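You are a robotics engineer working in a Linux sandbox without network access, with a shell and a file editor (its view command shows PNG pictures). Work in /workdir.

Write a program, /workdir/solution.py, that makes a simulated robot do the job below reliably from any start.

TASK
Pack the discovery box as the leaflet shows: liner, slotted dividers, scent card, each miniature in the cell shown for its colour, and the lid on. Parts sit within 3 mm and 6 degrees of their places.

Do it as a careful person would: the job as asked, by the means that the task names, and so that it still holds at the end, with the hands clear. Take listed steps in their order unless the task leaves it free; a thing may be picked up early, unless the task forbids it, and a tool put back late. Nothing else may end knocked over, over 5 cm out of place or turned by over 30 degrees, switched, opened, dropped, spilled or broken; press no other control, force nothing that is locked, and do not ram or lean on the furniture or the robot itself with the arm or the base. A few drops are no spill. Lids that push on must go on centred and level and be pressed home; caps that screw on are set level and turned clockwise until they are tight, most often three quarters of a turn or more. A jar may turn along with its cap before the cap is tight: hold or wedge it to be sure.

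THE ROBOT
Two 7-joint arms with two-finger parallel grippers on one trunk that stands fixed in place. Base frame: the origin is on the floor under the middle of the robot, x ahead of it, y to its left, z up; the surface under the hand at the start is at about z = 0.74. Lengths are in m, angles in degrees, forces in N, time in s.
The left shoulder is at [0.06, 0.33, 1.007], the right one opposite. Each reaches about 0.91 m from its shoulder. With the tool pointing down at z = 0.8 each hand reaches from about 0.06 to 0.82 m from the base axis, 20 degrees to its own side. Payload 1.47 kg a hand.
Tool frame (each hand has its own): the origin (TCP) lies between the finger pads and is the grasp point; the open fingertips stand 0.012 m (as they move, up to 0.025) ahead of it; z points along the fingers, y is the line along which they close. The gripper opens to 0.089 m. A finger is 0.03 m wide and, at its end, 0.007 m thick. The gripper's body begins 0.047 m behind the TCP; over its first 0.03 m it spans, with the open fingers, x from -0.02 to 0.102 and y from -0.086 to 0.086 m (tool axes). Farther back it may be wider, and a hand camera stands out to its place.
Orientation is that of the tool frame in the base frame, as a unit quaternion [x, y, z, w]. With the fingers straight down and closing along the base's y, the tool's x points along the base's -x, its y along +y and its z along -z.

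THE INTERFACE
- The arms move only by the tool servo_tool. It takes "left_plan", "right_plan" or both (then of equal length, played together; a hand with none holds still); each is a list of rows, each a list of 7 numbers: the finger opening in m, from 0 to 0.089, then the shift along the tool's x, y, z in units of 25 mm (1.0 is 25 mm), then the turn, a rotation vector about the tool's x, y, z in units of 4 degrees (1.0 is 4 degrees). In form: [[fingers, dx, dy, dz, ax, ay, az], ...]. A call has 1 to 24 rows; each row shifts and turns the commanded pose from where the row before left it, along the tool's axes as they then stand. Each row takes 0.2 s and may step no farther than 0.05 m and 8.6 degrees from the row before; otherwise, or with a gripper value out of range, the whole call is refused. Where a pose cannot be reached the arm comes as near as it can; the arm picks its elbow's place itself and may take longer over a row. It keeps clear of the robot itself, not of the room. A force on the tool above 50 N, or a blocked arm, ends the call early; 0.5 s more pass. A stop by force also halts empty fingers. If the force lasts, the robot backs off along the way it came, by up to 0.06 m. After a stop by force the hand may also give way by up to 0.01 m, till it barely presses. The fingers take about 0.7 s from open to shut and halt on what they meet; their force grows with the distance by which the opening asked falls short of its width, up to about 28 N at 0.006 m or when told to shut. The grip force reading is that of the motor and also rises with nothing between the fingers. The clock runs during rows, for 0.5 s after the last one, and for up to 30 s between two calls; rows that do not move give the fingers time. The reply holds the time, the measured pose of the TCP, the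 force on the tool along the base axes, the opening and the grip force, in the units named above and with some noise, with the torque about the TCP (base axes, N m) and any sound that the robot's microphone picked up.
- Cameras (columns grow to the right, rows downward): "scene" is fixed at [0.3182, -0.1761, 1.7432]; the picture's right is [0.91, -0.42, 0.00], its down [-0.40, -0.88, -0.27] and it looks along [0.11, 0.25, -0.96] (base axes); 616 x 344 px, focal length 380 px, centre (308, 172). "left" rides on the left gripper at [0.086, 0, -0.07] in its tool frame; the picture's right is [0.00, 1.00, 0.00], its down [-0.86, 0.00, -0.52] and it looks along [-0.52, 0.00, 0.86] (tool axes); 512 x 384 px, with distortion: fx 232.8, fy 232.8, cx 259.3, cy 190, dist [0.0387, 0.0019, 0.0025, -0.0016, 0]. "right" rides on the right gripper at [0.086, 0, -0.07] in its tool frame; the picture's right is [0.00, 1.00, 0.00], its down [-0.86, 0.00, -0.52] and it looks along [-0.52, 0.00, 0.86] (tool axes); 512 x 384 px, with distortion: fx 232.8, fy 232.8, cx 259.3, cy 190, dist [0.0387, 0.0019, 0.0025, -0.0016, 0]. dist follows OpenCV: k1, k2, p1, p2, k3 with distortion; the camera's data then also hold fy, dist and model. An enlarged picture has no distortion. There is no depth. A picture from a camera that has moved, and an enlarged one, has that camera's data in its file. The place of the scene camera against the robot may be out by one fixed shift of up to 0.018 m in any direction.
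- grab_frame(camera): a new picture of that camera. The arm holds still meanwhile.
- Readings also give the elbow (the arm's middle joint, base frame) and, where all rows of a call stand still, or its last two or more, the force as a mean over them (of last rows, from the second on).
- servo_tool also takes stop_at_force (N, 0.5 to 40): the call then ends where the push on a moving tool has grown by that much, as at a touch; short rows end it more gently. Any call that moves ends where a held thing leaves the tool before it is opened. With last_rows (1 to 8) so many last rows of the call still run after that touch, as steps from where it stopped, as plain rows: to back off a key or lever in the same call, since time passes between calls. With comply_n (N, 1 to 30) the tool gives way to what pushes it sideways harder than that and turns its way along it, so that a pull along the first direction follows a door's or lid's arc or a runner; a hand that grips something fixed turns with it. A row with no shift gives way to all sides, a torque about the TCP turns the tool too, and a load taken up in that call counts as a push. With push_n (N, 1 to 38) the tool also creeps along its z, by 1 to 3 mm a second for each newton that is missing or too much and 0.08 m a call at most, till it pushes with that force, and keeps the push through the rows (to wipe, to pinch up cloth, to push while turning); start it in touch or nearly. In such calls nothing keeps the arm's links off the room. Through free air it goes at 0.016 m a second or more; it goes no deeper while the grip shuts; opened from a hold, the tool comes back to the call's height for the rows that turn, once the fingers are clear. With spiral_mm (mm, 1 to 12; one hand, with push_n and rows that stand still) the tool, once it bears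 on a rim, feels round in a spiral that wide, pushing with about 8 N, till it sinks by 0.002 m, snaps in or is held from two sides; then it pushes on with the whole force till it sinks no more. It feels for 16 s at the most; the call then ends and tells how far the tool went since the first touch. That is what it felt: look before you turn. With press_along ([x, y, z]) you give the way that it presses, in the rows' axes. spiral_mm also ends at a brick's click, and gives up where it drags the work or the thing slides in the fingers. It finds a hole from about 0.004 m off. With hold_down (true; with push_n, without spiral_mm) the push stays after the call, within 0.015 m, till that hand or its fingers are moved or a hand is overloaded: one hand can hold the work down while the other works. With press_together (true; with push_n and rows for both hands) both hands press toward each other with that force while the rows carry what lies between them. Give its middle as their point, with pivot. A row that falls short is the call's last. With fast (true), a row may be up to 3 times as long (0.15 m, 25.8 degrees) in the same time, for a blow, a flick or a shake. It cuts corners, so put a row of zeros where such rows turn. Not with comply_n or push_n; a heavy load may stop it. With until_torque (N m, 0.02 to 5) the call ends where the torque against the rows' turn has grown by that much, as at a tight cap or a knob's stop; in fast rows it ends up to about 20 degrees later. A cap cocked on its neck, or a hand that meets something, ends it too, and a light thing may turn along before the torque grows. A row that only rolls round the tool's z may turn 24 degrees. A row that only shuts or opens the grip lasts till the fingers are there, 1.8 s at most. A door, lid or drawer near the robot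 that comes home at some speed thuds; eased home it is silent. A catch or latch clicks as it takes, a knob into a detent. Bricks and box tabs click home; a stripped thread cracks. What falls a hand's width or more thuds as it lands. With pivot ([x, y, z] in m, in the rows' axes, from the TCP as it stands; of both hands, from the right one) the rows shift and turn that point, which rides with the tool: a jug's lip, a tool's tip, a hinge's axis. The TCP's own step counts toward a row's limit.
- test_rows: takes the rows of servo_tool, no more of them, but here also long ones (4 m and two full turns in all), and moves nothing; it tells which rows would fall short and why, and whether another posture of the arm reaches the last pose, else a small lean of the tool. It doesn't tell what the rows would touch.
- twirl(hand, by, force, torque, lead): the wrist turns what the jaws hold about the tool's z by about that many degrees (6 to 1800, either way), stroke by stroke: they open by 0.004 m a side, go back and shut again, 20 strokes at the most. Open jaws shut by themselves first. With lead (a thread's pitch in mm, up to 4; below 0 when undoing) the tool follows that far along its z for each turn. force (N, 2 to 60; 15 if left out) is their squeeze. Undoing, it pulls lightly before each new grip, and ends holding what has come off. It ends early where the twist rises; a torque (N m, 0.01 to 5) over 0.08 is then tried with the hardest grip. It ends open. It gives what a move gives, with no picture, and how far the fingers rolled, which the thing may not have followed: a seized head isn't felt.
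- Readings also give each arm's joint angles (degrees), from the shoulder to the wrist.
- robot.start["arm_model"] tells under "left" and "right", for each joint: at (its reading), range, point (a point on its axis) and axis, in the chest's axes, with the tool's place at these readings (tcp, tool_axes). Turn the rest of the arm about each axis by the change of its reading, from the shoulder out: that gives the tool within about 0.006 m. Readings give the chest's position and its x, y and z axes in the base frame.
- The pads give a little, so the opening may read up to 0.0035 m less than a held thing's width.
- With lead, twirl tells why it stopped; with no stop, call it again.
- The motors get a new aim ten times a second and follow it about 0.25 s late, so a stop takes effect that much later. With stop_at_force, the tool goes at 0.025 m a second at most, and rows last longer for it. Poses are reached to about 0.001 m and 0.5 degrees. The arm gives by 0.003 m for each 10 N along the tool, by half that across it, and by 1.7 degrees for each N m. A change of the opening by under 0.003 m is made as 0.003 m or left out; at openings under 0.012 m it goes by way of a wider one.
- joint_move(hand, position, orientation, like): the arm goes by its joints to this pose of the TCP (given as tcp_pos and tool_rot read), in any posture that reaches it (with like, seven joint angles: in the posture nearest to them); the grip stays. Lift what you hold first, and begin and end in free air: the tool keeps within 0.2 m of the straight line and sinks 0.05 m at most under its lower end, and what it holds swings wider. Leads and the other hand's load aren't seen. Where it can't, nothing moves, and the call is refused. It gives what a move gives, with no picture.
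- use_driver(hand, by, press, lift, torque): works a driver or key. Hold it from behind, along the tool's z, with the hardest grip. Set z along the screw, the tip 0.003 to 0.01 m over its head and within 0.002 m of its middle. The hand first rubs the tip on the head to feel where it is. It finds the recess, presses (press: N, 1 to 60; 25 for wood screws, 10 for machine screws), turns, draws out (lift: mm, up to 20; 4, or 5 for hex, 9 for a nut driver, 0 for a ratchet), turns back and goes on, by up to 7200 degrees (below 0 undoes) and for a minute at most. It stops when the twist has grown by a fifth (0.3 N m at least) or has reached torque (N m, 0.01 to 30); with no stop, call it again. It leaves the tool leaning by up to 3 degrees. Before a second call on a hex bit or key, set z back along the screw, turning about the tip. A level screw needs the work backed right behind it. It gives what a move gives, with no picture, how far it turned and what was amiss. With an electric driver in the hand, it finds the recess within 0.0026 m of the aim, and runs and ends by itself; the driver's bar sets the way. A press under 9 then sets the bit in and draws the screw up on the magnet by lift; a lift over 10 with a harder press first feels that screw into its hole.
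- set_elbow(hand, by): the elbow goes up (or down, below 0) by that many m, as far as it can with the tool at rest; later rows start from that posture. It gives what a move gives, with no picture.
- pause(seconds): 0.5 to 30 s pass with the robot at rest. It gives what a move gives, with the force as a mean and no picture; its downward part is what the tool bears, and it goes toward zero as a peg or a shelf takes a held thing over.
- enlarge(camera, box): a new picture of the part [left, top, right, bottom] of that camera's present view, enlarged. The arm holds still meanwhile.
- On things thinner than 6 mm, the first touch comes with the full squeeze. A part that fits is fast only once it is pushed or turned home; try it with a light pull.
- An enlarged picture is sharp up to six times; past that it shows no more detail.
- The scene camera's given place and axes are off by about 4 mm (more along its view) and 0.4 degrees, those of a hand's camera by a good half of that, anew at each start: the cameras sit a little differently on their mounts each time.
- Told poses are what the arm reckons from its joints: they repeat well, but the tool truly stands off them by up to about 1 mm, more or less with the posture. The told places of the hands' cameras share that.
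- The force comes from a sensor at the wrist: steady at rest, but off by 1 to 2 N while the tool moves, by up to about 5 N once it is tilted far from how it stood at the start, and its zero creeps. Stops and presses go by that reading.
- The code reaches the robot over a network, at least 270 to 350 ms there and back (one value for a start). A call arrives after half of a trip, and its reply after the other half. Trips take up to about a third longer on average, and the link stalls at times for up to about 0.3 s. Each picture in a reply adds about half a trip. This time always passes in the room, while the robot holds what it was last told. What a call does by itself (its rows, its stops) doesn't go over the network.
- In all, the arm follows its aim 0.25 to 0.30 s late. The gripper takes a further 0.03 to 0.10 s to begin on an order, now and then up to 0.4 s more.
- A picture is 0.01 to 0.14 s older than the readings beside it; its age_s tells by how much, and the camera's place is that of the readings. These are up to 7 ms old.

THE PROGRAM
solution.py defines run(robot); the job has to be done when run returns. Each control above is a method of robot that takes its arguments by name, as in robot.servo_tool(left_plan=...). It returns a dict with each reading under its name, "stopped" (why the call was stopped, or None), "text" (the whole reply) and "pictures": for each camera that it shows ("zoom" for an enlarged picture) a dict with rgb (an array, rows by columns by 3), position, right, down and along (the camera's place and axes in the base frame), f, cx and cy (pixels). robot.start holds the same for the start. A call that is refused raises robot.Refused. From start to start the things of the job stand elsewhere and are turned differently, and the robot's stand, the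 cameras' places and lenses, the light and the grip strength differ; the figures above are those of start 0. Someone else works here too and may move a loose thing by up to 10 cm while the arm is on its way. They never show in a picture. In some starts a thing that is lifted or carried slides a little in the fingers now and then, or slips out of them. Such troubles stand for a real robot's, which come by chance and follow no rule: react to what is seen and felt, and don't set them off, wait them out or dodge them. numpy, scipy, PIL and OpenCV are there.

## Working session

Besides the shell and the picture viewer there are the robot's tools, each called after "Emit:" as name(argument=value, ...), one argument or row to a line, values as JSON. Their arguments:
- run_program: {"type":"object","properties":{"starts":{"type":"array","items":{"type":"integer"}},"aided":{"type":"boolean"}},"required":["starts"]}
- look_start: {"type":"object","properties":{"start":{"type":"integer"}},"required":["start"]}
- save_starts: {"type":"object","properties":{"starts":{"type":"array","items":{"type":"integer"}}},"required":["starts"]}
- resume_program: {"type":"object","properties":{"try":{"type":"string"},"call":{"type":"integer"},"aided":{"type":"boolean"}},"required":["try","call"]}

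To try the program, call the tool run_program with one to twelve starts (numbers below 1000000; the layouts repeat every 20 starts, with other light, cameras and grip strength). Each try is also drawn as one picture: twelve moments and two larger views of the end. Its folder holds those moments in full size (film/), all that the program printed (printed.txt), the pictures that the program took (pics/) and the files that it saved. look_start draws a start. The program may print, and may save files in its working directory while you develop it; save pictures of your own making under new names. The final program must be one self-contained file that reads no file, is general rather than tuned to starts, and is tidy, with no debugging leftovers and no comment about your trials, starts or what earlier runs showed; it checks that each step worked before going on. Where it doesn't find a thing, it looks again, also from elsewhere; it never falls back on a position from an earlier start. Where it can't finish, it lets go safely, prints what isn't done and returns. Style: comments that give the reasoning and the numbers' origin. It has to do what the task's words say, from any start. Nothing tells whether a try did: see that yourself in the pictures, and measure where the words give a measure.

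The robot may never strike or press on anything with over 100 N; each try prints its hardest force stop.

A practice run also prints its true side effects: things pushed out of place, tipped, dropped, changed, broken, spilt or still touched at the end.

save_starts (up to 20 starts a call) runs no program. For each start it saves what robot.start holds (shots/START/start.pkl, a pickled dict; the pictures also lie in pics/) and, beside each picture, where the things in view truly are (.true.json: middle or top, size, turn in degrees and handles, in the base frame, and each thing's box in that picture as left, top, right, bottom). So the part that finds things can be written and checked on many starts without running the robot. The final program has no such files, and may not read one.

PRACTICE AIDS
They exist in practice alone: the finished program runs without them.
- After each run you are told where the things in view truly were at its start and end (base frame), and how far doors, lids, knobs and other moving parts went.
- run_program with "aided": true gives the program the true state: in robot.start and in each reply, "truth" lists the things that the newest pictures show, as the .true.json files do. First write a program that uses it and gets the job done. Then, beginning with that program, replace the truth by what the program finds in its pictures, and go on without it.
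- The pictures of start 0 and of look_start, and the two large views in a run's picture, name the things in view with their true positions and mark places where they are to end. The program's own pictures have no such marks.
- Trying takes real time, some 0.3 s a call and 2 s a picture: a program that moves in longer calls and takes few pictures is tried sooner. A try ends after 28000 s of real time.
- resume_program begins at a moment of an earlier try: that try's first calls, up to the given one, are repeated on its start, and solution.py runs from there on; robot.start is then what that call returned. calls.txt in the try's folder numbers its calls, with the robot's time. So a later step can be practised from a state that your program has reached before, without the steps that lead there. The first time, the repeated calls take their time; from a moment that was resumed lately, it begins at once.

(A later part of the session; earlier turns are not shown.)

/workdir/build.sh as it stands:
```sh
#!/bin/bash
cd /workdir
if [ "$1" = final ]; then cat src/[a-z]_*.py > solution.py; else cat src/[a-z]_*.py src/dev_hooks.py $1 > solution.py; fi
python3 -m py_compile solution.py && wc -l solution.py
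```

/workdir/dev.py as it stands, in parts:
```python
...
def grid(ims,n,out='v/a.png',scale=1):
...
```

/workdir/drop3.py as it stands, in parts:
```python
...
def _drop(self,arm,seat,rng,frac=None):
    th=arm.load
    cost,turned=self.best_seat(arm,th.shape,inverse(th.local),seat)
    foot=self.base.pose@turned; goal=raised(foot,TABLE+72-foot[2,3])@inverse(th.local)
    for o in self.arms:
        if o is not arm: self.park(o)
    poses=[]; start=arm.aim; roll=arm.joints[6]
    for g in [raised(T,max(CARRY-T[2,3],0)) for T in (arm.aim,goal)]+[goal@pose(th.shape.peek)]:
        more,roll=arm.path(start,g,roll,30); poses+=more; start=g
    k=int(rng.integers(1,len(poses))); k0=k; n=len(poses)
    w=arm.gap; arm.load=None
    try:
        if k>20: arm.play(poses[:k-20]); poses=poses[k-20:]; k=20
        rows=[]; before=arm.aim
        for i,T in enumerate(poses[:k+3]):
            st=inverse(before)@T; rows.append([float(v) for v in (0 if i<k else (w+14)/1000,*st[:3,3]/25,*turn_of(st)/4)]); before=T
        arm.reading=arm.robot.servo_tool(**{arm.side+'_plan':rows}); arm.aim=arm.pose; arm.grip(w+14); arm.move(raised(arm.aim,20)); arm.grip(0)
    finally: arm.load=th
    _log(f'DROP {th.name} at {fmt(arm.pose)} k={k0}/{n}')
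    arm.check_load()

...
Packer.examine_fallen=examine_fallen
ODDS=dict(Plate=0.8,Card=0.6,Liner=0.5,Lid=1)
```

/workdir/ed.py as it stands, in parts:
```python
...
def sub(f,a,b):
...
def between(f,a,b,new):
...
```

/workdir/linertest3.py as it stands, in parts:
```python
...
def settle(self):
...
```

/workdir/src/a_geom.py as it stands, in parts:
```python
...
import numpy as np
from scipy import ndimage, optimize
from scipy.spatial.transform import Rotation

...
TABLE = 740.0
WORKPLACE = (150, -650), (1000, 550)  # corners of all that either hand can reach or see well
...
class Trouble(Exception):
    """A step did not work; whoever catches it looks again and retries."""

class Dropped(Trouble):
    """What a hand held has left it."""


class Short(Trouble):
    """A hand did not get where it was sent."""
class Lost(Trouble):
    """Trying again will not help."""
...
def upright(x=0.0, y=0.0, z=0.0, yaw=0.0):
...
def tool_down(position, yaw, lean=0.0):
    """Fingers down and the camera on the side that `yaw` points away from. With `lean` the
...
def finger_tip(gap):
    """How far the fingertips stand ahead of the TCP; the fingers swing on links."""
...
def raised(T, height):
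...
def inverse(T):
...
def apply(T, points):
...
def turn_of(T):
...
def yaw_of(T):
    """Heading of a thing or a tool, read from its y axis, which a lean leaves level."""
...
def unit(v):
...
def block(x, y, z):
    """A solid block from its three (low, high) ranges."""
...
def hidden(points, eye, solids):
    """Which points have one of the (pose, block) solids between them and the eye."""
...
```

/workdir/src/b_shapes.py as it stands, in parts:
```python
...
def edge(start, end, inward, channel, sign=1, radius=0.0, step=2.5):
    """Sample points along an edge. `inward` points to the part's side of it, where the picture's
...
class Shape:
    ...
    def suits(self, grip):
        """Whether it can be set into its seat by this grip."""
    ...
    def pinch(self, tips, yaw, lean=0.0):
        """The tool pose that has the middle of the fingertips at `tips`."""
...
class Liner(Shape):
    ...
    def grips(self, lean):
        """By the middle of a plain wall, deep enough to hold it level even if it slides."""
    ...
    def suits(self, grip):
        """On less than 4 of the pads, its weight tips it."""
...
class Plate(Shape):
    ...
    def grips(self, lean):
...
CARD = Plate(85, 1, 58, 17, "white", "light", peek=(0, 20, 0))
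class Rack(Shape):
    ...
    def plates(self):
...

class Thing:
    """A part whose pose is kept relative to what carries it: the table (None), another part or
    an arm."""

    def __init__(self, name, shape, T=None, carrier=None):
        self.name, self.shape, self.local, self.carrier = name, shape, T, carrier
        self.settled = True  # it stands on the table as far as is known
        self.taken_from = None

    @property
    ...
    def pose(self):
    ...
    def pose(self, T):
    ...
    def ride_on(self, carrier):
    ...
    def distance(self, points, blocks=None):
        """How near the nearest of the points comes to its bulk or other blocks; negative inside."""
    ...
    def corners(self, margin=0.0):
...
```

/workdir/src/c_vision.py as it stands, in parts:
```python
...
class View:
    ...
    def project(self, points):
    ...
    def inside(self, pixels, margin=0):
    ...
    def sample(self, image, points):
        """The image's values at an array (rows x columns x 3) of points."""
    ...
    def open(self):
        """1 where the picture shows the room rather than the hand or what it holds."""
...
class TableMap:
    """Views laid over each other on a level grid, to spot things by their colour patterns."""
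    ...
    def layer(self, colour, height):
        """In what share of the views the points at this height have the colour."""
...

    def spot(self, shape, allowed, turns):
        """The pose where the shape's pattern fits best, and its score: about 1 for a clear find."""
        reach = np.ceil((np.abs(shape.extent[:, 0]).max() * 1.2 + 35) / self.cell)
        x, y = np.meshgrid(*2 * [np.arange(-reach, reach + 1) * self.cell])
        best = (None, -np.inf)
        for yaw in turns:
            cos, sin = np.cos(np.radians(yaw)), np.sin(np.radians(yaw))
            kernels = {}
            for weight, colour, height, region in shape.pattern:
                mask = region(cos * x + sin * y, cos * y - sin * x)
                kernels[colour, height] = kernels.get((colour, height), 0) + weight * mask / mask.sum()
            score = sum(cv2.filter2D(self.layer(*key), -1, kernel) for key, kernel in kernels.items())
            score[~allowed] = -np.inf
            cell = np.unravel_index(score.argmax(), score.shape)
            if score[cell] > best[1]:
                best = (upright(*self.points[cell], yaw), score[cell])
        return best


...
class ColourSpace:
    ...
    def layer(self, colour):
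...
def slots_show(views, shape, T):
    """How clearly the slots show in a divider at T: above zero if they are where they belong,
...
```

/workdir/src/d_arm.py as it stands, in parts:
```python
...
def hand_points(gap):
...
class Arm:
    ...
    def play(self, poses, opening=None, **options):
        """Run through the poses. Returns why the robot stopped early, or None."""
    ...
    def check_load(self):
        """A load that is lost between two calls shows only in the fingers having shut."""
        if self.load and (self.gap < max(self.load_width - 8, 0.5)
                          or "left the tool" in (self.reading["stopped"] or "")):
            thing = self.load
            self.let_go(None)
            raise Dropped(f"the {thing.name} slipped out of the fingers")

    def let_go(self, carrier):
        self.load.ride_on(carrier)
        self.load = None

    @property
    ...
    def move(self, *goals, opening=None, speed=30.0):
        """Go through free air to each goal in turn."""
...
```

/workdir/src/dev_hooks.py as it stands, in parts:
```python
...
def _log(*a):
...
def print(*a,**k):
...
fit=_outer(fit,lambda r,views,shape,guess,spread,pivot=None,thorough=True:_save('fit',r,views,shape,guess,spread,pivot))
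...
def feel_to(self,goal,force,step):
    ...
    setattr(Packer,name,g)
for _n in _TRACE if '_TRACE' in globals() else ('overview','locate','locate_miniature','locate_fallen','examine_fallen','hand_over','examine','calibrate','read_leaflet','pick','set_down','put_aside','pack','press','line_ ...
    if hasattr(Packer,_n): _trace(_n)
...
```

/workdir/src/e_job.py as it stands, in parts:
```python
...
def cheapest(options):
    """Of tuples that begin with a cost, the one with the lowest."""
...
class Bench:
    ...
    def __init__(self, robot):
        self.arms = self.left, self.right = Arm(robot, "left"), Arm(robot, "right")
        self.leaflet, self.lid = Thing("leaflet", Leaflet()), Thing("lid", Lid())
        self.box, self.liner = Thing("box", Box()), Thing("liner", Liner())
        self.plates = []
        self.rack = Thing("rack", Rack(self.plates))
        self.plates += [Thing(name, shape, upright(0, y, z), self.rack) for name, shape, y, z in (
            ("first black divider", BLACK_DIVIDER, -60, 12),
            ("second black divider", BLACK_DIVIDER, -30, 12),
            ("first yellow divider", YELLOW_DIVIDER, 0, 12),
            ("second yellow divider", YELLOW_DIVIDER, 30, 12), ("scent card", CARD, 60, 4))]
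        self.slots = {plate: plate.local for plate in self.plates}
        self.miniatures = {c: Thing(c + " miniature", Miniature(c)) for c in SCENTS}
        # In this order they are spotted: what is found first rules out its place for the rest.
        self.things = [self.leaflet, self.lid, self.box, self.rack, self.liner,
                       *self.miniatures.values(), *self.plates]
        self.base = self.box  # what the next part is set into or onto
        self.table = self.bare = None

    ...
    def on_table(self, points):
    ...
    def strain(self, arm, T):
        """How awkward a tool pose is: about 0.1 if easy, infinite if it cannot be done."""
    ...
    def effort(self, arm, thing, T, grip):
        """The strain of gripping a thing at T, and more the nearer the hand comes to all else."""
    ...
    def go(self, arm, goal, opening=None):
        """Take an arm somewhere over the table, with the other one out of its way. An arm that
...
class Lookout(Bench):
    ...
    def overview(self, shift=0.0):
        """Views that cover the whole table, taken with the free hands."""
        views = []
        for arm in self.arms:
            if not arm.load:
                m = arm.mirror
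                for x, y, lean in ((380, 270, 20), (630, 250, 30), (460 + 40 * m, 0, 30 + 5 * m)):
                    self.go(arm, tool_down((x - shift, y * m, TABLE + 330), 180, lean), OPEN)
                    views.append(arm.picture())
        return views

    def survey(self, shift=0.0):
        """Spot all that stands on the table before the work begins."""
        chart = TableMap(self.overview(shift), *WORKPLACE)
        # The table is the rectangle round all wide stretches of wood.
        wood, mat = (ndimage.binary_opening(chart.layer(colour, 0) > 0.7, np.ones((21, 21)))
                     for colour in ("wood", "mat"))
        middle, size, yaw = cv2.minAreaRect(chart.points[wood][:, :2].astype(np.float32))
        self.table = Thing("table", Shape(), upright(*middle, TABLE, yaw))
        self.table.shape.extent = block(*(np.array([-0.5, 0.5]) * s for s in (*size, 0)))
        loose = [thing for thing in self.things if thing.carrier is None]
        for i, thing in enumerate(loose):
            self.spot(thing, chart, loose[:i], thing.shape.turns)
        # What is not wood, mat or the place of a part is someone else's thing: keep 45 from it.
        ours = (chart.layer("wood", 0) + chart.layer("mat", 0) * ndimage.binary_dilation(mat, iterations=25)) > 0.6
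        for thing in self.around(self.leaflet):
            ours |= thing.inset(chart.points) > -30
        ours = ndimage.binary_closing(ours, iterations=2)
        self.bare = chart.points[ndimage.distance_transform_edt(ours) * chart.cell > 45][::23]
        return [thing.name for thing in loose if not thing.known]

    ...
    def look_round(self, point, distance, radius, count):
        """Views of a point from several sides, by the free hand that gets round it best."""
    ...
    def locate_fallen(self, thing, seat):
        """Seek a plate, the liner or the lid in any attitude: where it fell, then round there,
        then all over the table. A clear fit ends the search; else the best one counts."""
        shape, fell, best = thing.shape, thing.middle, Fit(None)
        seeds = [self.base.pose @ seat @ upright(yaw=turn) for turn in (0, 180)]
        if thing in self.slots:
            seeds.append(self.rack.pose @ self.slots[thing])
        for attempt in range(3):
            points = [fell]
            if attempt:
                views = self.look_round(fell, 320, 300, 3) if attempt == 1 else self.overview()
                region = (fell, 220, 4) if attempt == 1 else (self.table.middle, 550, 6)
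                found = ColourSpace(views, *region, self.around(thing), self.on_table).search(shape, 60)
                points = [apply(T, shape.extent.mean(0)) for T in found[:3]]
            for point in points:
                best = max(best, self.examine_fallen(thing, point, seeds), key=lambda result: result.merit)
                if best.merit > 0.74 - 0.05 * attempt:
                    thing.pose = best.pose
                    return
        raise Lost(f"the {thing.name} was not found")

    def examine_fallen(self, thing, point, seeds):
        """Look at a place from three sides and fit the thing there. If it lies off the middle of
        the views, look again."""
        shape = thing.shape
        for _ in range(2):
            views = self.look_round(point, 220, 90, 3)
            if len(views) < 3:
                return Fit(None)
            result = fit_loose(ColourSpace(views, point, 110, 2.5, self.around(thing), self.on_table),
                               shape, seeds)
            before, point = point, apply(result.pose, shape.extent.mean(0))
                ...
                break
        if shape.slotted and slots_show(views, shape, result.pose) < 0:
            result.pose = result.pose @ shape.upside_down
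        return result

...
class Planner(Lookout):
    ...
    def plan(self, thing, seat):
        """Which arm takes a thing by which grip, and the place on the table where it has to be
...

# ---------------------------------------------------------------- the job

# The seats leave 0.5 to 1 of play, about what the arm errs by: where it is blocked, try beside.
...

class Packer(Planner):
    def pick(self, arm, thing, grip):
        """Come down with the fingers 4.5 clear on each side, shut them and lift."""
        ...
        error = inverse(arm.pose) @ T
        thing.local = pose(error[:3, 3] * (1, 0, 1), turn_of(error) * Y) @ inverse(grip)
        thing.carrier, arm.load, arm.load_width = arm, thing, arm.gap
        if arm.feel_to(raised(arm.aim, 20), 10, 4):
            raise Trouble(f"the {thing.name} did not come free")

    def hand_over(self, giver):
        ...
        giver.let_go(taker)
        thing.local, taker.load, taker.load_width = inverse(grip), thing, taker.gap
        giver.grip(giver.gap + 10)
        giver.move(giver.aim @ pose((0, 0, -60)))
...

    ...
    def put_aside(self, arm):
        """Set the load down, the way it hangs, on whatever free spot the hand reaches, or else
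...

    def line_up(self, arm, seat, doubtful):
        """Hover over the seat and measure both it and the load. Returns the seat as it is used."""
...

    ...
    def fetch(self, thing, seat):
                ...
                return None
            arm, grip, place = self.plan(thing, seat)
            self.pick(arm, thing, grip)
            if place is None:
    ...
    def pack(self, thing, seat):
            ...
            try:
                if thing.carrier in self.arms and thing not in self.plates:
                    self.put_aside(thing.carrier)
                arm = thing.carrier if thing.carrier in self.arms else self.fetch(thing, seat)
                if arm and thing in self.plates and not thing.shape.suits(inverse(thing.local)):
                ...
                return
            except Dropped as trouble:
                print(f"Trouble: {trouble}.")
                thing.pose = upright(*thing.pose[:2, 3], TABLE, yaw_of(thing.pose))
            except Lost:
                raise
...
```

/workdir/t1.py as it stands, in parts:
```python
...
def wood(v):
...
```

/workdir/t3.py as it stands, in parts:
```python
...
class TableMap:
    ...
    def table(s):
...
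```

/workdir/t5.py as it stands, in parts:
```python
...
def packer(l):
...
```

```bash
cd /workdir && cat ed.py && cp -r src old/src_031b && cat > e3.py <<'E'
from ed import *
# ---- shapes
sub(S,'''class Thing:
    """A part whose''','''class Slab(Shape):
    """The table's top or the mat, with its origin in the middle of its upper face."""

    def __init__(self, size, thickness):
        self.extent = block(*((-side / 2, side / 2) for side in size), (-thickness, 0))
        self.solids = [self.extent]


class Thing:
    """A part whose''')
# ---- vision
s=open(V).read().rstrip('\n')
s+='''


def heading_shows(views, T):
    """The same for the card, which has a maroon heading 5 to 11 under its top on both faces."""
    total = 0
    for view, half in itertools.product(views, (-1, 1)):
        bands = apply(T, [[(x, 0, CARD.height / 2 + offset + dz) for x in range(-24, 25) for dz in (-2, 0, 2)]
                          for offset in (21 * half, 0)])
        redness = view.sample(view.image, bands) @ (1, -1, 0)
        shown = view.inside(view.project(bands[0]), 2) & ~hidden(bands[0], view.eye, view.solids)
        facing = abs(unit(view.eye - T[:3, 3]) @ T[:3, 1])
        total += half * facing * np.mean(shown * ((redness[0] - np.median(redness[1])) / 8 - 1))
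    return total
'''
open(V,'w').write(s)
# ---- arm
sub(A,'''            self.let_go(None)
            raise Dropped(f"the {thing.name} slipped out of the fingers")
''','''            self.let_go(None)
            thing.pose = upright(*thing.pose[:2, 3], TABLE, yaw_of(thing.pose))  # to be sought there
            raise Trouble(f"the {thing.name} slipped out of the fingers")

    def take(self, thing, local):
        thing.carrier, thing.local, self.load, self.load_width = self, local, thing, self.gap
''')
sub(G,'''class Dropped(Trouble):
    """What a hand held has left it."""


''','')
# ---- job
sub(J,'''            except Dropped as trouble:
                print(f"Trouble: {trouble}.")
                thing.pose = upright(*thing.pose[:2, 3], TABLE, yaw_of(thing.pose))
''','')
sub(J,'''                if thing.carrier in self.arms and thing not in self.plates:
                    self.put_aside(thing.carrier)
''','''                for arm in self.arms:
                    if arm.load and arm.load not in self.plates:
                        self.put_aside(arm)
''')
sub(J,'''        thing.local = pose(error[:3, 3] * (1, 0, 1), turn_of(error) * Y) @ inverse(grip)
        thing.carrier, arm.load, arm.load_width = arm, thing, arm.gap
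''','''        arm.take(thing, pose(error[:3, 3] * (1, 0, 1), turn_of(error) * Y) @ inverse(grip))
''')
sub(J,'''        thing.local, taker.load, taker.load_width = inverse(grip), thing, taker.gap
''','''        taker.take(thing, inverse(grip))
''')
sub(J,'''        self.slots = {plate: plate.local for plate in self.plates}
''','''        self.card = self.plates[-1]
        self.slots = {plate: plate.local for plate in self.plates}
''')
sub(J,"self.table = self.bare = None","self.table = self.mat = self.bare = None")
between(J,"        # The table is the rectangle round all wide stretches of wood.","        loose = [thing for thing in self.things if thing.carrier is None]",'''        self.table = Thing("table", *chart.slab("wood", True, 0, 40))
''')
sub(J,'''        ours = (chart.layer("wood", 0) + chart.layer("mat", 0) * ndimage.binary_dilation(mat, iterations=25)) > 0.6
''','''        mat = ndimage.binary_opening(chart.layer("mat", 0) > 0.7, np.ones((21, 21)))
        mat = ndimage.binary_dilation(mat, iterations=25)
        ours = chart.layer("wood", 0) + chart.layer("mat", 0) * mat > 0.6
''')
sub(V,'''    def spot(self, shape, allowed, turns):''','''    def slab(self, colour, allowed, top, thickness):
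        """The rectangle round all stretches of a colour that are over 40 wide, as (shape, pose)."""
        wide = ndimage.binary_opening((self.layer(colour, 0) > 0.7) & allowed, np.ones((21, 21)))
        middle, size, yaw = cv2.minAreaRect(self.points[wide][:, :2].astype(np.float32))
        return Slab(size, thickness), upright(*middle, TABLE + top, yaw)

    def spot(self, shape, allowed, turns):''')
sub(J,'''        if shape.slotted and slots_show(views, shape, result.pose) < 0:
''','''        if thing in self.plates and (slots_show(views, shape, result.pose) if shape.slotted
                                     else heading_shows(views, result.pose)) < 0:
''')
sub(J,'''            seeds.append(self.rack.pose @ self.slots[thing])
''','''            seeds.append(self.rack.pose @ self.slots[thing])
        if lies_flat(thing):
            seeds.append(thing.pose)
''')
E
python3 e3.py && grep -n "Dropped" src/*.py; sed -n '/def survey/,/def spot(/p' src/e_job.py
```

```text
V='src/c_vision.py'; S='src/b_shapes.py'; J='src/e_job.py'; A='src/d_arm.py'; G='src/a_geom.py'; H='src/dev_hooks.py'
def sub(f,a,b):
    s=open(f).read(); assert s.count(a)==1,(f,a[:60],s.count(a)); open(f,'w').write(s.replace(a,b))
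def between(f,a,b,new):
    s=open(f).read(); assert s.count(a)==1,(f,a,s.count(a)); i=s.index(a); j=len(s) if b is None else s.index(b,i+1); open(f,'w').write(s[:i]+new+s[j:])
    def survey(self, shift=0.0):
        """Spot all that stands on the table before the work begins."""
        chart = TableMap(self.overview(shift), *WORKPLACE)
        self.table = Thing("table", *chart.slab("wood", True, 0, 40))
        loose = [thing for thing in self.things if thing.carrier is None]
        for i, thing in enumerate(loose):
            self.spot(thing, chart, loose[:i], thing.shape.turns)
        # What is not wood, mat or the place of a part is someone else's thing: keep 45 from it.
        mat = ndimage.binary_opening(chart.layer("mat", 0) > 0.7, np.ones((21, 21)))
        mat = ndimage.binary_dilation(mat, iterations=25)
        ours = chart.layer("wood", 0) + chart.layer("mat", 0) * mat > 0.6
        for thing in self.around(self.leaflet):
            ours |= thing.inset(chart.points) > -30
        ours = ndimage.binary_closing(ours, iterations=2)
        self.bare = chart.points[ndimage.distance_transform_edt(ours) * chart.cell > 45][::23]
        return [thing.name for thing in loose if not thing.known]

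    def spot(self, thing, chart, others, turns):
```

```bash
cd /workdir && cat > e4.py <<'E'
from ed import *
between(V,"    def slab(self, colour","    def spot(self, shape, allowed, turns):",'''    def slab(self, colour, allowed, width, top):
        """The rectangle round all stretches of a colour that have this width, as (shape, pose)."""
        wide = ndimage.binary_opening((self.layer(colour, 0) > 0.7) & allowed,
                                      np.ones(2 * [int(width / self.cell)]))
        middle, size, yaw = cv2.minAreaRect(self.points[wide][:, :2].astype(np.float32))
        return Slab(size), upright(*middle, TABLE + top, yaw)

''')
sub(S,"def __init__(self, size, thickness):","def __init__(self, size):")
sub(S,"(-thickness, 0))","(-50, 0))")
sub(J,'chart.slab("wood", True, 0, 40)','chart.slab("wood", True, 42, 0)')
sub(J,'''# ---------------------------------------------------------------- the job
''','''# ---------------------------------------------------------------- a card that has fallen flat
# It cannot be pinched by its edges. It is pushed along until it stands out over the edge of the
# rack or the table, and there a finger gets under it.

# At this slant the gripper's body clears the table, and at this gap the upper finger the card.
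SCOOP_SLANT, SCOOP_GAP = 48, 28
SCOOP_GRIPS = [upright(yaw=side) @ CARD.pinch((x, 0, z), 0, lean) @ upright(yaw=turn)
               for x, z, lean in ((0, 46, 0), (26, 46, 0), (0, 12, 180), (32, 12, 180),
                                  (30.5, 12, 90), (30.5, 29, 90), (30.5, 46, 90))
               for side in (0, 180) for turn in (0, 180)]  # each 12 over one of its edges


def lies_flat(thing):
    """Whether it is the card, and so flat that no hand could lie along it."""
    return thing.shape is CARD and abs(thing.pose[2, 2]) < 0.47


def scoop_poses(T, grip):
    """The hand stands ready, slides its lower finger under the edge of the card at T with 4 to
    spare, and lifts that edge round the far one until the card lies nearly along the pads."""
    tool = T @ grip
    near, axis = apply(tool, (0, 0, finger_tip(1) - 12)), unit(np.cross(Z, tool[:3, 2]))
    rise = SCOOP_SLANT + np.degrees(np.arcsin(tool[2, 2]))
    under = pose(near, rise * axis) @ pose(-near) @ tool
    under = pose((SCOOP_GAP / 2 - 4) * np.cross(under[:3, 2], axis)) @ under
    across = 2 * (apply(T, CARD.extent.mean(0)) - near) @ tool[:3, 2] * tool[:3, 2]
    return [under @ pose((0, 0, -25))] + [pose(across - apply(pose(turn=angle * axis), across)) @ under
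                                          for angle in np.linspace(0, rise - 4, 14)]


class Stroke:
    """A push with the flat of the shut fingers against one edge of the card, in steps of 5 and in
    a level frame at the card's middle. Set 22 off the middle (`side` 1 or -1), the 30 wide
    fingers steer it round a bend of radius 80."""
    rim = np.array([(x, y, 0) for x in np.linspace(-1, 1, 9) for y in np.linspace(-1, 1, 7)
                    if max(abs(x), abs(y)) == 1]) * (CARD.length / 2, CARD.height / 2, 0)

    def __init__(self, heading, side):
        turn, half = upright(yaw=heading), (CARD.height if heading % 180 else CARD.length) / 2
        pivot = turn @ upright(0, -80 * side)
        self.motions = np.array([pivot @ upright(way * (not side), yaw=-side * np.degrees(way / 80))
                                 @ inverse(pivot) for way in range(0, 151, 5)])
        self.run_up = turn @ upright(-4) @ inverse(turn)
        self.tool = turn @ tool_down((-half - 7.5, 22 * side, finger_tip(0)), 90)
        tips = [(-half - back, 22 * side + y, 0) for back in (2, 11, 20) for y in (-15, 0, 15)]
        # The card's middle, the pushed point, the fingertips and the card's rim
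        points = [(0, 0, 0), *apply(turn, [(-half, 22 * side, 0), *tips]), *self.rim]
        self.points = np.array([apply(motion, points) for motion in self.motions])


STROKES = [Stroke(heading, side) for side in (0, -1, 1) for heading in range(0, 360, 90)]


class Relief:
    """How high things stand over the table, blurred so that they tell from 4 away. What is higher
    than the rack counts as wider, since the hand widens upward."""

    def __init__(self, table, things):
        chart = TableMap([], *WORKPLACE)
        heights = np.where(table.inset(chart.points) > 0, 0, 99)
        heights[chart.points[..., 0] < table.corners()[:, 0].min() + 5] = 0  # the free edge
        for thing in things:
            top = thing.corners()[:, 2].max() - TABLE
            inside = thing.inset(chart.points) > -np.clip((top - 22) / 4, 0, 20)
            heights = np.maximum(heights, inside * top)
        self.heights = ndimage.uniform_filter(heights, (5, 5))

    def at(self, points):
        columns, rows = np.moveaxis((points[..., :2] - WORKPLACE[0]) / TableMap.cell + 0.5, -1, 0).astype(int)
        return self.heights.flat[np.ravel_multi_index((rows, columns), self.heights.shape, "clip")]

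    def allows(self, stroke, starts):
        """For each start and step, whether the stroke gets that far. The card must not get deeper
        into what is higher than it, and the fingers keep to one floor, from which they reach it."""
        heights = self.at(stroke.points[..., :2] @ starts[:, None, :2, :2].swapaxes(2, 3)
                          + starts[:, None, None, :2, 3])
        level, floor = heights[:, :1, 0], heights[..., 2:11].max(2)
        overlap = np.maximum(heights[..., 11:] - level[..., None], 0).sum(2)
        return np.logical_and.accumulate(
            (overlap < 1.1 * np.minimum.accumulate(overlap, 1) + 0.3) & (abs(floor - floor[:, :1]) < 0.7)
            & (level - 3 < floor) & (floor < heights[..., :2].max(2) + 0.5), 1)

    def routes(self, start, support, depth):
        """Ways to bring the card's middle to within 7 to 12 of its support's edge, those with the
        fewest strokes first. A route is a list of (stroke, the card's poses during it)."""
        routes, starts, seen = [[]], start[None], set()
        for _ in range(depth):
            found = []
            for stroke in STROKES:
                poses = starts[:, None] @ stroke.motions
                inset = support.inset(poses[..., :3, 3])
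                # Poses within 14 mm and 10 degrees of each other count as one.
                keys = np.dstack([poses[..., :2, 3] // 14, inset < 12,
                                  np.degrees(np.arctan2(poses[..., 1, 0], poses[..., 0, 0])) % 180 // 10])
                found += [(step, tuple(keys[k, step]), k, stroke, poses[k, :step + 1])
                          for k, step in np.argwhere(self.allows(stroke, starts) & (inset > 7)) if step]
            before, routes = routes, []
            for _, key, k, *leg in sorted(found, key=lambda option: option[0]):
                if key not in seen:
                    seen.add(key)
                    routes.append(before[k] + [leg])
                    if key[2]:
                        yield routes[-1]
            starts = np.array([route[-1][1][-1] for route in routes]).reshape(-1, 4, 4)


class CardPlanner(Planner):
    def scoops(self, T, things, room):
        """Ways to scoop up the card from T with this much room, as (cost, arm, grip, poses)."""
        for grip in SCOOP_GRIPS:
            poses = scoop_poses(T, grip)
            hand = np.vstack([apply(poses[k], hand_points(SCOOP_GAP)) for k in (0, 1, -1)])
            if all(thing.distance(hand) > room for thing in things):
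                for arm in self.arms:
                    cost = self.strain(arm, poses[0]) + self.strain(arm, poses[1])
                    if cost < np.inf:
                        yield cost + (not CARD.suits(grip)), arm, grip, poses

    def pushes(self, stroke, poses):
        """Ways to make a stroke, as (cost, arm, tool poses)."""
        for arm, turn in itertools.product(self.arms, (0, 180)):
            tools = [T @ stroke.tool @ upright(yaw=turn) for T in (poses[0] @ stroke.run_up, *poses)]
            yield self.strain(arm, tools[0]) + self.strain(arm, tools[-1]), arm, tools

    def route(self, things, depth):
        """The shortest route among the things to where the card can be scooped up, or None. Its
        poses are at the height of the floor under the fingers."""
        T, middle = self.card.pose, self.card.middle
        start = upright(*middle, np.degrees(np.arctan2(T[1, 0], T[0, 0])))
        support = self.rack if self.rack.inset(middle) > 0 else self.table
        relief = Relief(self.table, things)
        lying = inverse(start) @ T
        for route in relief.routes(start, support, depth):
            if (any(self.scoops(route[-1][1][-1] @ lying, [support, *things], 4))
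                    and all(cheapest(self.pushes(*leg))[0] < np.inf for leg in route)):
                stroke, poses = route[0]
                poses[:, 2, 3] = TABLE + relief.at(apply(start, stroke.points[0, 2:11])).max()
                return route
        return None


# ---------------------------------------------------------------- the job
''')
sub(J,"class Packer(Planner):","class Packer(CardPlanner):")
sub(J,'''    def line_up(self, arm, seat, doubtful):''','''    def shove(self, stroke, poses):
        """Make a stroke and measure the card anew. The fingers feel for the floor and then aim 0.8
        below it, which keeps them from riding over the card's 1 high edge."""
        _, arm, tools = cheapest(self.pushes(stroke, poses))
        self.go(arm, raised(tools[0], 65), opening=0)
        if not arm.feel_to(raised(tools[0], 10), 4, 4):
            arm.settle()
            arm.feel_to(raised(tools[0], -4), 2, 0.7)
        height = arm.pose[2, 3] - tools[0][2, 3]
        if height < 2.5:
            arm.play([raised(T, height - 0.8) for T in (tools[0], *tools)], stop_at_force=15)
            self.card.pose = arm.pose @ inverse(raised(tools[1], height)) @ self.card.pose
        else:
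            arm.mishaps.append(tools[0])
        arm.move(raised(arm.aim, 65))
        views = self.look_round(self.card.middle, 220, 75, 2)
        result = fit(views, CARD, self.card.pose, (3, 1, 3, 1.5, 4, 1.5), self.card.pose @ upright(z=29))
        if result.matched < 0.75:
            raise Trouble("the scent card has not gone where it was pushed")
        self.card.pose = result.pose

    def scoop(self, arm, grip, poses):
        self.go(arm, raised(poses[0], 60), opening=SCOOP_GAP)
        if not arm.feel_to(poses[0], 4, 4) and arm.feel_to(poses[1], 3, 2) < 2:
            arm.play(poses[2:])
            arm.grip(0)
        if not 0.5 < arm.gap < 3:
            arm.mishaps.append(poses[1])
            arm.move(poses[0], raised(poses[0], 60))
            raise Trouble("the fingers did not get under the scent card")
        arm.take(self.card, inverse(grip))
        arm.move(raised(arm.aim, 20))

    def clear_away(self, thing):
        """Move a miniature or the lid to a free spot."""
        (self.locate if thing is self.lid else self.locate_miniature)(thing, self.arms)
        cost, arm, grip = cheapest((self.effort(arm, thing, thing.pose, grip) + lean / 50, arm, grip)
                                   for arm in self.arms for lean in thing.shape.leans
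                                   for grip in thing.shape.grips(lean))
        if cost == np.inf:
            raise Lost(f"the {thing.name} is in the way and out of reach")
        self.pick(arm, thing, grip)
        self.put_aside(arm)

    def rescue_card(self):
        """Get the card from lying flat into a hand. Returns that arm."""
        # The cameras are calibrated by now, so a new chart is good to 2.
        chart = TableMap(self.overview(), *WORKPLACE)
        self.table = Thing("table", *chart.slab("wood", True, 42, 0))
        mat = Thing("mat", *chart.slab("mat", self.on_table(chart.points) & (self.box.inset(chart.points) < 0), 18, 2))
        fixed, movable = [self.rack, mat, self.box, self.leaflet], [self.lid, *self.miniatures.values()]
        for thing in movable:
            self.spot(thing, chart, self.things[:5], thing.shape.turns)
        for _ in range(15):
            cost, *scoop = cheapest(self.scoops(self.card.pose, [self.table, *fixed, *movable], 2))
            if cost < np.inf:
                self.scoop(*scoop)
                return scoop[0]
            route = self.route(fixed + movable, 5)
            if not route:
                route = self.route(fixed, 9)
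                if not route:
                    break
                track = np.vstack([apply(T, stroke.points[0]) for stroke, poses in route for T in poses])
                self.bare = self.bare[spatial.distance.cdist(self.bare, track).min(1) > 60]
                blocking = max(movable, key=lambda thing: thing.inset(track).max())
                if blocking.inset(track).max() > -12:
                    self.clear_away(blocking)
                    continue
            self.shove(*route[0])
        raise Lost("the scent card lies flat and cannot be pushed to an edge")

    def line_up(self, arm, seat, doubtful):''')
sub(J,'''            arm, grip, place = self.plan(thing, seat)
''','''            if lies_flat(thing):
                return self.rescue_card()
            arm, grip, place = self.plan(thing, seat)
''')
sub(J,"self.table = self.mat = self.bare = None","self.table = self.bare = None")
sub(G,"from scipy import ndimage, optimize\n","from scipy import ndimage, optimize, spatial\n")
E
python3 e4.py && ./build.sh && cat dev.py | head -40 && cat > td.py <<'E'
from t5 import *
import multiprocessing as mp, sys
def one(l):
    P=packer(l); chart=TableMap(P.overview(),*WORKPLACE); rng=np.random.default_rng(l)
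    mat=Thing("mat", *chart.slab("mat", P.on_table(chart.points) & (P.box.inset(chart.points) < 0), 18, 2))
    P.rack.pose=upright(*P.rack.pose[:2,3],740,yaw_of(P.rack.pose))
    fixed,mov=[P.rack,mat,P.box,P.leaflet],[P.lid,*P.miniatures.values()]
    rel=Relief(P.table,fixed+mov); out=[]; ims=[]
    P.card.ride_on(None)
    for kind in ('rack','behind','side','mat'):
        for _ in range(3000):
            if kind=='rack': p=apply(P.rack.pose,(rng.uniform(-50,50),rng.uniform(-20,65),0))
            elif kind=='behind': p=apply(P.rack.pose,(rng.uniform(-60,60),rng.uniform(100,170),0))
            elif kind=='side': p=apply(P.rack.pose,(rng.uniform(90,150),rng.uniform(0,140),0))
            else: p=mat.pose[:3,3]+(*rng.uniform(-90,90,2),0)
            lv=float(rel.at(p[None])[0]); F=upright(p[0],p[1],740+lv+0.5,rng.uniform(0,360))
            if lv<23 and (lv>20)==(kind=='rack') and rel.at(apply(F,Stroke.rim)).max()<lv+2.5: break
        else: out.append('-'); continue
        P.card.pose=F@pose(turn=(90,0,0))@pose((0,0,-29)); t=time.time()
        if any(P.scoops(P.card.pose,[P.table,*fixed,*mov],2)): r=[]; s='now'
        else:
            r=P.route(fixed+mov,5); s=''
            if not r: r=P.route(fixed,9); s='m'
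            s+=str(len(r)) if r else 'XX'
        out.append(f'{kind}:{s}({time.time()-t:.0f}s)')
        im=cv2.cvtColor((np.clip(rel.heights,0,60)**0.5*30).astype(np.uint8),cv2.COLOR_GRAY2BGR)
        def draw(T,c): cv2.polylines(im,[((apply(T,[(-42.5,-29,0),(42.5,-29,0),(42.5,29,0),(-42.5,29,0)])[:,:2]-WORKPLACE[0])/2).astype(np.int32)],True,c,1)
        c=(P.table.corners()[[0,2,6,4],:2]-WORKPLACE[0])/2; cv2.polylines(im,[c.astype(np.int32)],True,(255,100,0),1)
        for st,ps in r or []: draw(ps[-1],(0,255,0))
        draw(F,(0,0,255)); im=im.transpose(1,0,2)[::-1,::-1][80:,20:460].copy(); cv2.putText(im,f'{l} {s}',(5,20),0,.7,(0,255,255),2); ims.append(im)
    return f'{l} '+' '.join(out),ims
r=mp.Pool(os.cpu_count()).map(one,range(20))
for x in r: print(x[0])
grid([x[1][1] for x in r],5,'v/a.png',0.8); grid([x[1][-1] for x in r],5,'v/b.png',0.8)
E
nproc; time python3 td.py
```

```text
2523 solution.py
import json,glob,sys,os,pickle,time
_src=''.join(open(f).read() for f in sorted(glob.glob('src/[a-z]_*.py')))
exec(compile(_src,'solution','exec'))
def load_pic(png):
    d=json.load(open(png[:-4]+'.json')); d['rgb']=cv2.imread(png)[:,:,::-1].copy(); return d
def truth_of(layout):
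    return json.load(open(f'shots/{layout}/pics/000_scene.true.json'))['things']
def hand_solids(pic,gap=88.8):
    # tool pose from the told camera pose
    axes=np.column_stack([pic[k] for k in ('right','down','along')]); C=np.eye(4); C[:3,:3]=axes; C[:3,3]=1000*np.array(pic['position'])
    M=np.eye(4); M[:3,:3]=Rotation.from_matrix(np.array([[0,1,0],[-.857,0,-.515],[-.515,0,.857]]).T).as_matrix(); M[:3,3]=(86,0,-70)
    class A: pass
    a=A(); a.gap=gap; a.pose=C@inverse(M); return Arm.solids(a)
def survey_views(layout):
    fs=sorted(f for f in glob.glob(f'sv/{layout}/*.png') if '/000_' not in f)
    return [View(p,solids=hand_solids(p)) for p in map(load_pic,fs)]
def overlay(view,shape,T,im=None):
    if im is None: im=view.rgb[:,:,::-1].copy()
    e=Edges(view,shape,T,1.5)
    if e.count:
        sc=max(0.5,2*e.pixel)
        off,found=e.nearest(sc)
        for u,o,f in zip(view.project(e.points),off,found):
            cv2.circle(im,tuple((u*16).astype(int).tolist()),12,(0,255,0) if f and abs(o)<0.6*sc else (255,0,255),-1,cv2.LINE_AA,4)
    return im
def fmt(T): return f'[{T[0,3]:.1f} {T[1,3]:.1f} {T[2,3]:.1f} yaw {yaw_of(T):.1f} tilt {min(tilt_of(T),180-tilt_of(T)):.1f}]'
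def fmt6(D): return np.round(np.r_[D[:3,3],turn_of(D)],2).tolist()
def grid(ims,n,out='v/a.png',scale=1):
    h=max(i.shape[0] for i in ims); w=max(i.shape[1] for i in ims)
    ims=[cv2.copyMakeBorder(i,0,h-i.shape[0],0,w-i.shape[1],0) for i in ims]
    while len(ims)%n: ims.append(np.zeros_like(ims[0]))
    im=np.vstack([np.hstack(ims[i:i+n]) for i in range(0,len(ims),n)])
    cv2.imwrite(out,im if scale==1 else cv2.resize(im,None,fx=scale,fy=scale,interpolation=cv2.INTER_AREA))
def load_fit(path):
    d=pickle.load(open(path,'rb')); vs=[]
    for w in d['views']:
        T=w['told']; pic=dict(rgb=cv2.imdecode(w['rgb'],1),f=w['focal'][0],fy=w['focal'][1],cx=w['centre'][0],cy=w['centre'][1],position=T[:3,3]/1000,right=T[:3,0],down=T[:3,1],along=T[:3,2])
        v=View(pic,solids=w['solids'],wood=w.get('wood',180*WOOD)); v.pose=w['pose'].copy(); vs.append(v)
    a=d['attrs']; nm=d['shape']
    if nm=='Plate': sh=CARD if a['length']==85 else BLACK_DIVIDER if a['colour']=='black' else YELLOW_DIVIDER
2
Still running in the background as job /tmp/bash_jobs.1000/266d438ef4dc (pid 10356).
```

```bash
sleep 120; cat /tmp/bash_jobs.1000/266d438ef4dc/stdout | tail -22; ps aux | grep td.py | head; free -m
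```

```text
    if e.count:
        sc=max(0.5,2*e.pixel)
        off,found=e.nearest(sc)
        for u,o,f in zip(view.project(e.points),off,found):
            cv2.circle(im,tuple((u*16).astype(int).tolist()),12,(0,255,0) if f and abs(o)<0.6*sc else (255,0,255),-1,cv2.LINE_AA,4)
    return im
def fmt(T): return f'[{T[0,3]:.1f} {T[1,3]:.1f} {T[2,3]:.1f} yaw {yaw_of(T):.1f} tilt {min(tilt_of(T),180-tilt_of(T)):.1f}]'
def fmt6(D): return np.round(np.r_[D[:3,3],turn_of(D)],2).tolist()
def grid(ims,n,out='v/a.png',scale=1):
    h=max(i.shape[0] for i in ims); w=max(i.shape[1] for i in ims)
    ims=[cv2.copyMakeBorder(i,0,h-i.shape[0],0,w-i.shape[1],0) for i in ims]
    while len(ims)%n: ims.append(np.zeros_like(ims[0]))
    im=np.vstack([np.hstack(ims[i:i+n]) for i in range(0,len(ims),n)])
    cv2.imwrite(out,im if scale==1 else cv2.resize(im,None,fx=scale,fy=scale,interpolation=cv2.INTER_AREA))
def load_fit(path):
    d=pickle.load(open(path,'rb')); vs=[]
    for w in d['views']:
        T=w['told']; pic=dict(rgb=cv2.imdecode(w['rgb'],1),f=w['focal'][0],fy=w['focal'][1],cx=w['centre'][0],cy=w['centre'][1],position=T[:3,3]/1000,right=T[:3,0],down=T[:3,1],along=T[:3,2])
        v=View(pic,solids=w['solids'],wood=w.get('wood',180*WOOD)); v.pose=w['pose'].copy(); vs.append(v)
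    a=d['attrs']; nm=d['shape']
    if nm=='Plate': sh=CARD if a['length']==85 else BLACK_DIVIDER if a['colour']=='black' else YELLOW_DIVIDER
2
agent    10520  0.0  0.0   4320  2668 ?        S    10:54   0:00 grep td.py
               total        used        free      shared  buff/cache   available
Mem:            3984         359        3683          13         130        3624
Swap:              0           0           0
```

```bash
kill -- -$(cat /tmp/bash_jobs.1000/266d438ef4dc/pid); cd /workdir && cat > e5.py <<'E'
from ed import *
between(J,"    def routes(self, start, support, depth):","class CardPlanner(Planner):",'''    def routes(self, start, support, most):
        """Ways to bring the card's middle to between 7 and 12 from its support's edge by at most
        so many strokes. A route is a list of (stroke, the card's poses during it). The search goes
        on from the 100 poses that promise the fewest strokes to the table's front."""
        waiting, seen = [(0, start, [])], np.zeros((90, 90, 18, 2), bool)
        for _ in range(10 * most):
            waiting.sort(key=lambda option: option[0])
            batch, waiting = waiting[:100], waiting[100:]
            starts = np.array([T for _, T, _ in batch]).reshape(-1, 4, 4)
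            for stroke in STROKES:
                poses = starts[:, None] @ stroke.motions
                inset = support.inset(poses[..., :3, 3])
                # Poses within 14 mm and 10 degrees of each other count as one.
                heading = np.degrees(np.arctan2(poses[..., 1, 0], poses[..., 0, 0]))
                keys = np.dstack([poses[..., :2, 3] // 14, heading // 10, inset < 12]).astype(int) % seen.shape
                fresh = self.allows(stroke, starts) & (inset > 7) & ~seen[tuple(keys.T)].T
                for k, step in np.argwhere(fresh):
                    if step and not seen[tuple(keys[k, step])]:
                        seen[tuple(keys[k, step])] = True
                        end, route = poses[k, step].copy(), [*batch[k][2], (stroke, starts[k], step)]
                        if len(route) < most:
                            waiting.append((len(route) + end[0, 3] / 120, end, route))
                        if inset[k, step] < 12:
                            yield [(leg, T @ leg.motions[:steps + 1]) for leg, T, steps in route]


''')
between(J,"    def route(self, things, depth):","# ---------------------------------------------------------------- the job",'''    def route(self, things, most):
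        """The easiest of the first few routes among the things to where the card can be scooped
        up, or None. Its first stroke is at the height of the floor under the fingers."""
        T, middle = self.card.pose, self.card.middle
        start = upright(*middle, np.degrees(np.arctan2(T[1, 0], T[0, 0])))
        support = self.rack if self.rack.inset(middle) > 0 else self.table
        relief, options = Relief(self.table, things), []
        for route in relief.routes(start, support, most):
            cost = cheapest(self.scoops(route[-1][1][-1] @ inverse(start) @ T, [support, *things], 4))[0]
            if cost < np.inf:
                cost += sum(2 + cheapest(self.pushes(*leg))[0] for leg in route)
            options += [(cost, route)] if cost < np.inf else []
            if len(options) == 6:
                break
        if not options:
            return None
        stroke, poses = (route := cheapest(options)[1])[0]
        poses[:, 2, 3] = TABLE + relief.at(apply(start, stroke.points[0, 2:11])).max()
        return route


''')
E
python3 e5.py && ./build.sh && sed -i 's/^r=mp.Pool(os.cpu_count()).map(one,range(20))/r=[]\nfor x in mp.Pool(2).imap(one,range(20)): r.append(x); print(x[0],flush=True)/; /^for x in r: print/d' td.py && time timeout 560 python3 td.py
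```

```text
2529 solution.py
0 rack:1(0s) behind:5(2s) side:2(1s) mat:m4(1s)
1 rack:now(0s) behind:mXX(5s) side:mXX(38s) mat:mXX(39s)
2 rack:1(0s) behind:m3(3s) side:m3(3s) mat:m4(1s)
3 rack:now(0s) behind:4(2s) - mat:mXX(4s)
4 rack:now(0s) behind:5(3s) side:mXX(31s) mat:m5(2s)
5 rack:now(0s) behind:m4(3s) side:2(1s) mat:m4(1s)
6 rack:1(1s) behind:m4(3s) side:m4(2s) mat:m4(3s)
7 rack:now(0s) behind:3(1s) side:mXX(1s) mat:m5(2s)
8 rack:now(0s) behind:5(2s) side:2(1s) mat:m4(1s)
9 rack:now(0s) behind:4(1s) side:m4(1s) mat:m5(1s)
10 rack:now(0s) behind:m7(5s) side:mXX(30s) mat:m5(1s)
11 rack:1(1s) behind:mXX(36s) side:mXX(31s) mat:m6(32s)
12 rack:now(0s) behind:mXX(1s) side:5(1s) mat:5(1s)
13 rack:now(0s) behind:4(2s) side:5(0s) mat:m4(1s)
14 rack:1(0s) behind:mXX(2s) side:m2(1s) mat:m5(1s)
15 rack:1(0s) behind:m5(8s) side:m6(3s) mat:m3(1s)
16 rack:1(0s) behind:mXX(2s) side:mXX(1s) mat:m5(6s)
17 rack:1(0s) behind:mXX(28s) side:m2(1s) mat:m4(1s)
18 rack:1(1s) behind:mXX(38s) side:mXX(3s) mat:m5(3s)
19 rack:now(0s) behind:5(3s) side:m7(2s) mat:m4(2s)
real	5m51.044s
user	11m15.546s
sys	0m18.351s
```

View /workdir/v/a.png

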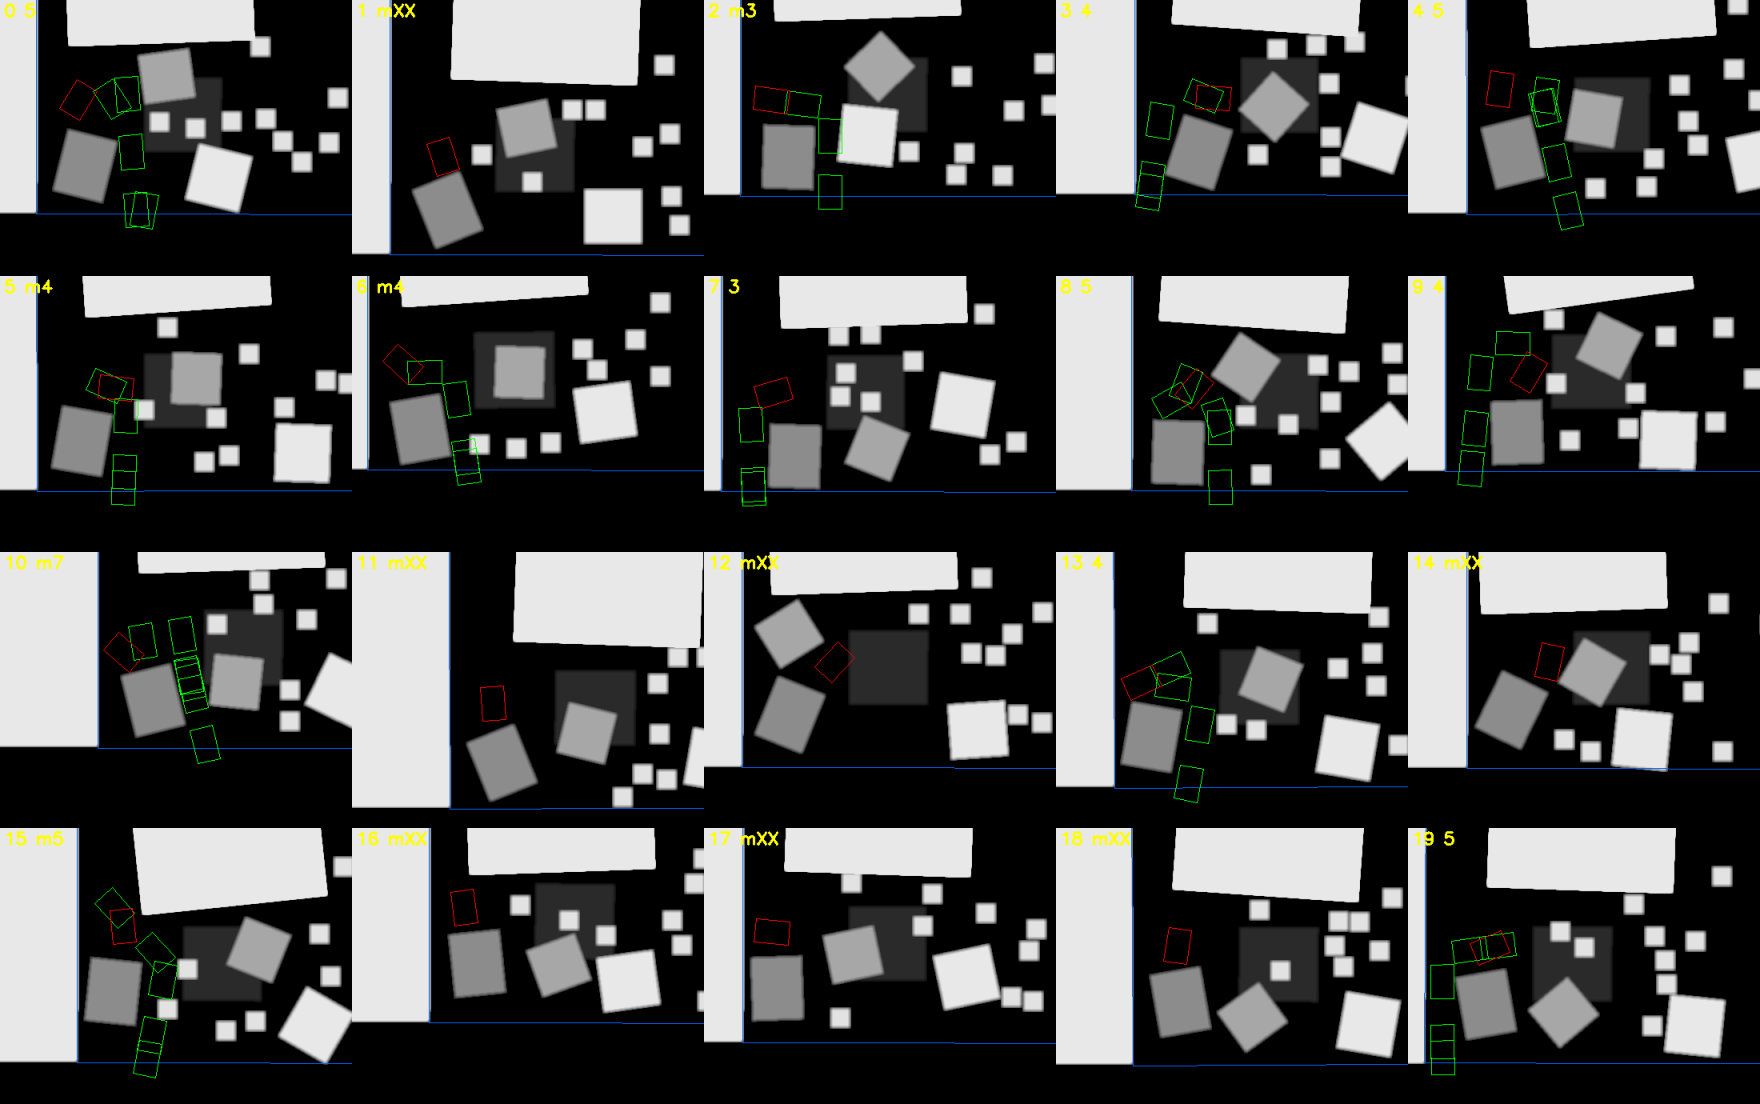

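```bash
cd /workdir && python3 - <<'E'
from ed import *
sub(H,"'line_up','check_cells','pack_level')","'line_up','check_cells','pack_level','rescue_card','shove','scoop','clear_away')")
s=open(H).read()+'''
_route=Packer.route
def route(self,things,most):
    t=_time.process_time(); r=_route(self,things,most)
    _log(f'   route {most} edge {self.table.corners()[:,0].min():.1f} card {self.card.middle.round(1)}',[(STROKES.index(st),len(ps)*5-5,ps[-1][:2,3].round().tolist(),round(yaw_of(ps[-1]))) for st,ps in r] if r else None,f'{_time.process_time()-t:.0f}s'); return r
Packer.route=route
_hs=heading_shows
def heading_shows(views,T):
    r=_hs(views,T); _log(f'   heading {r:.2f}'); return r
'''
open(H,'w').write(s)
s=open('drop3.py').read()
s=s.replace("ODDS=dict(Plate=0.8,Card=0.6,Liner=0.5,Lid=1)","ODDS=dict(Card=1)")
s=s.replace("k=int(rng.integers(1,len(poses)))","k=int(rng.integers(3,len(poses)))")
open('drop4.py','w').write(s)
E
./build.sh drop4.py
```

```text
2592 solution.py
```

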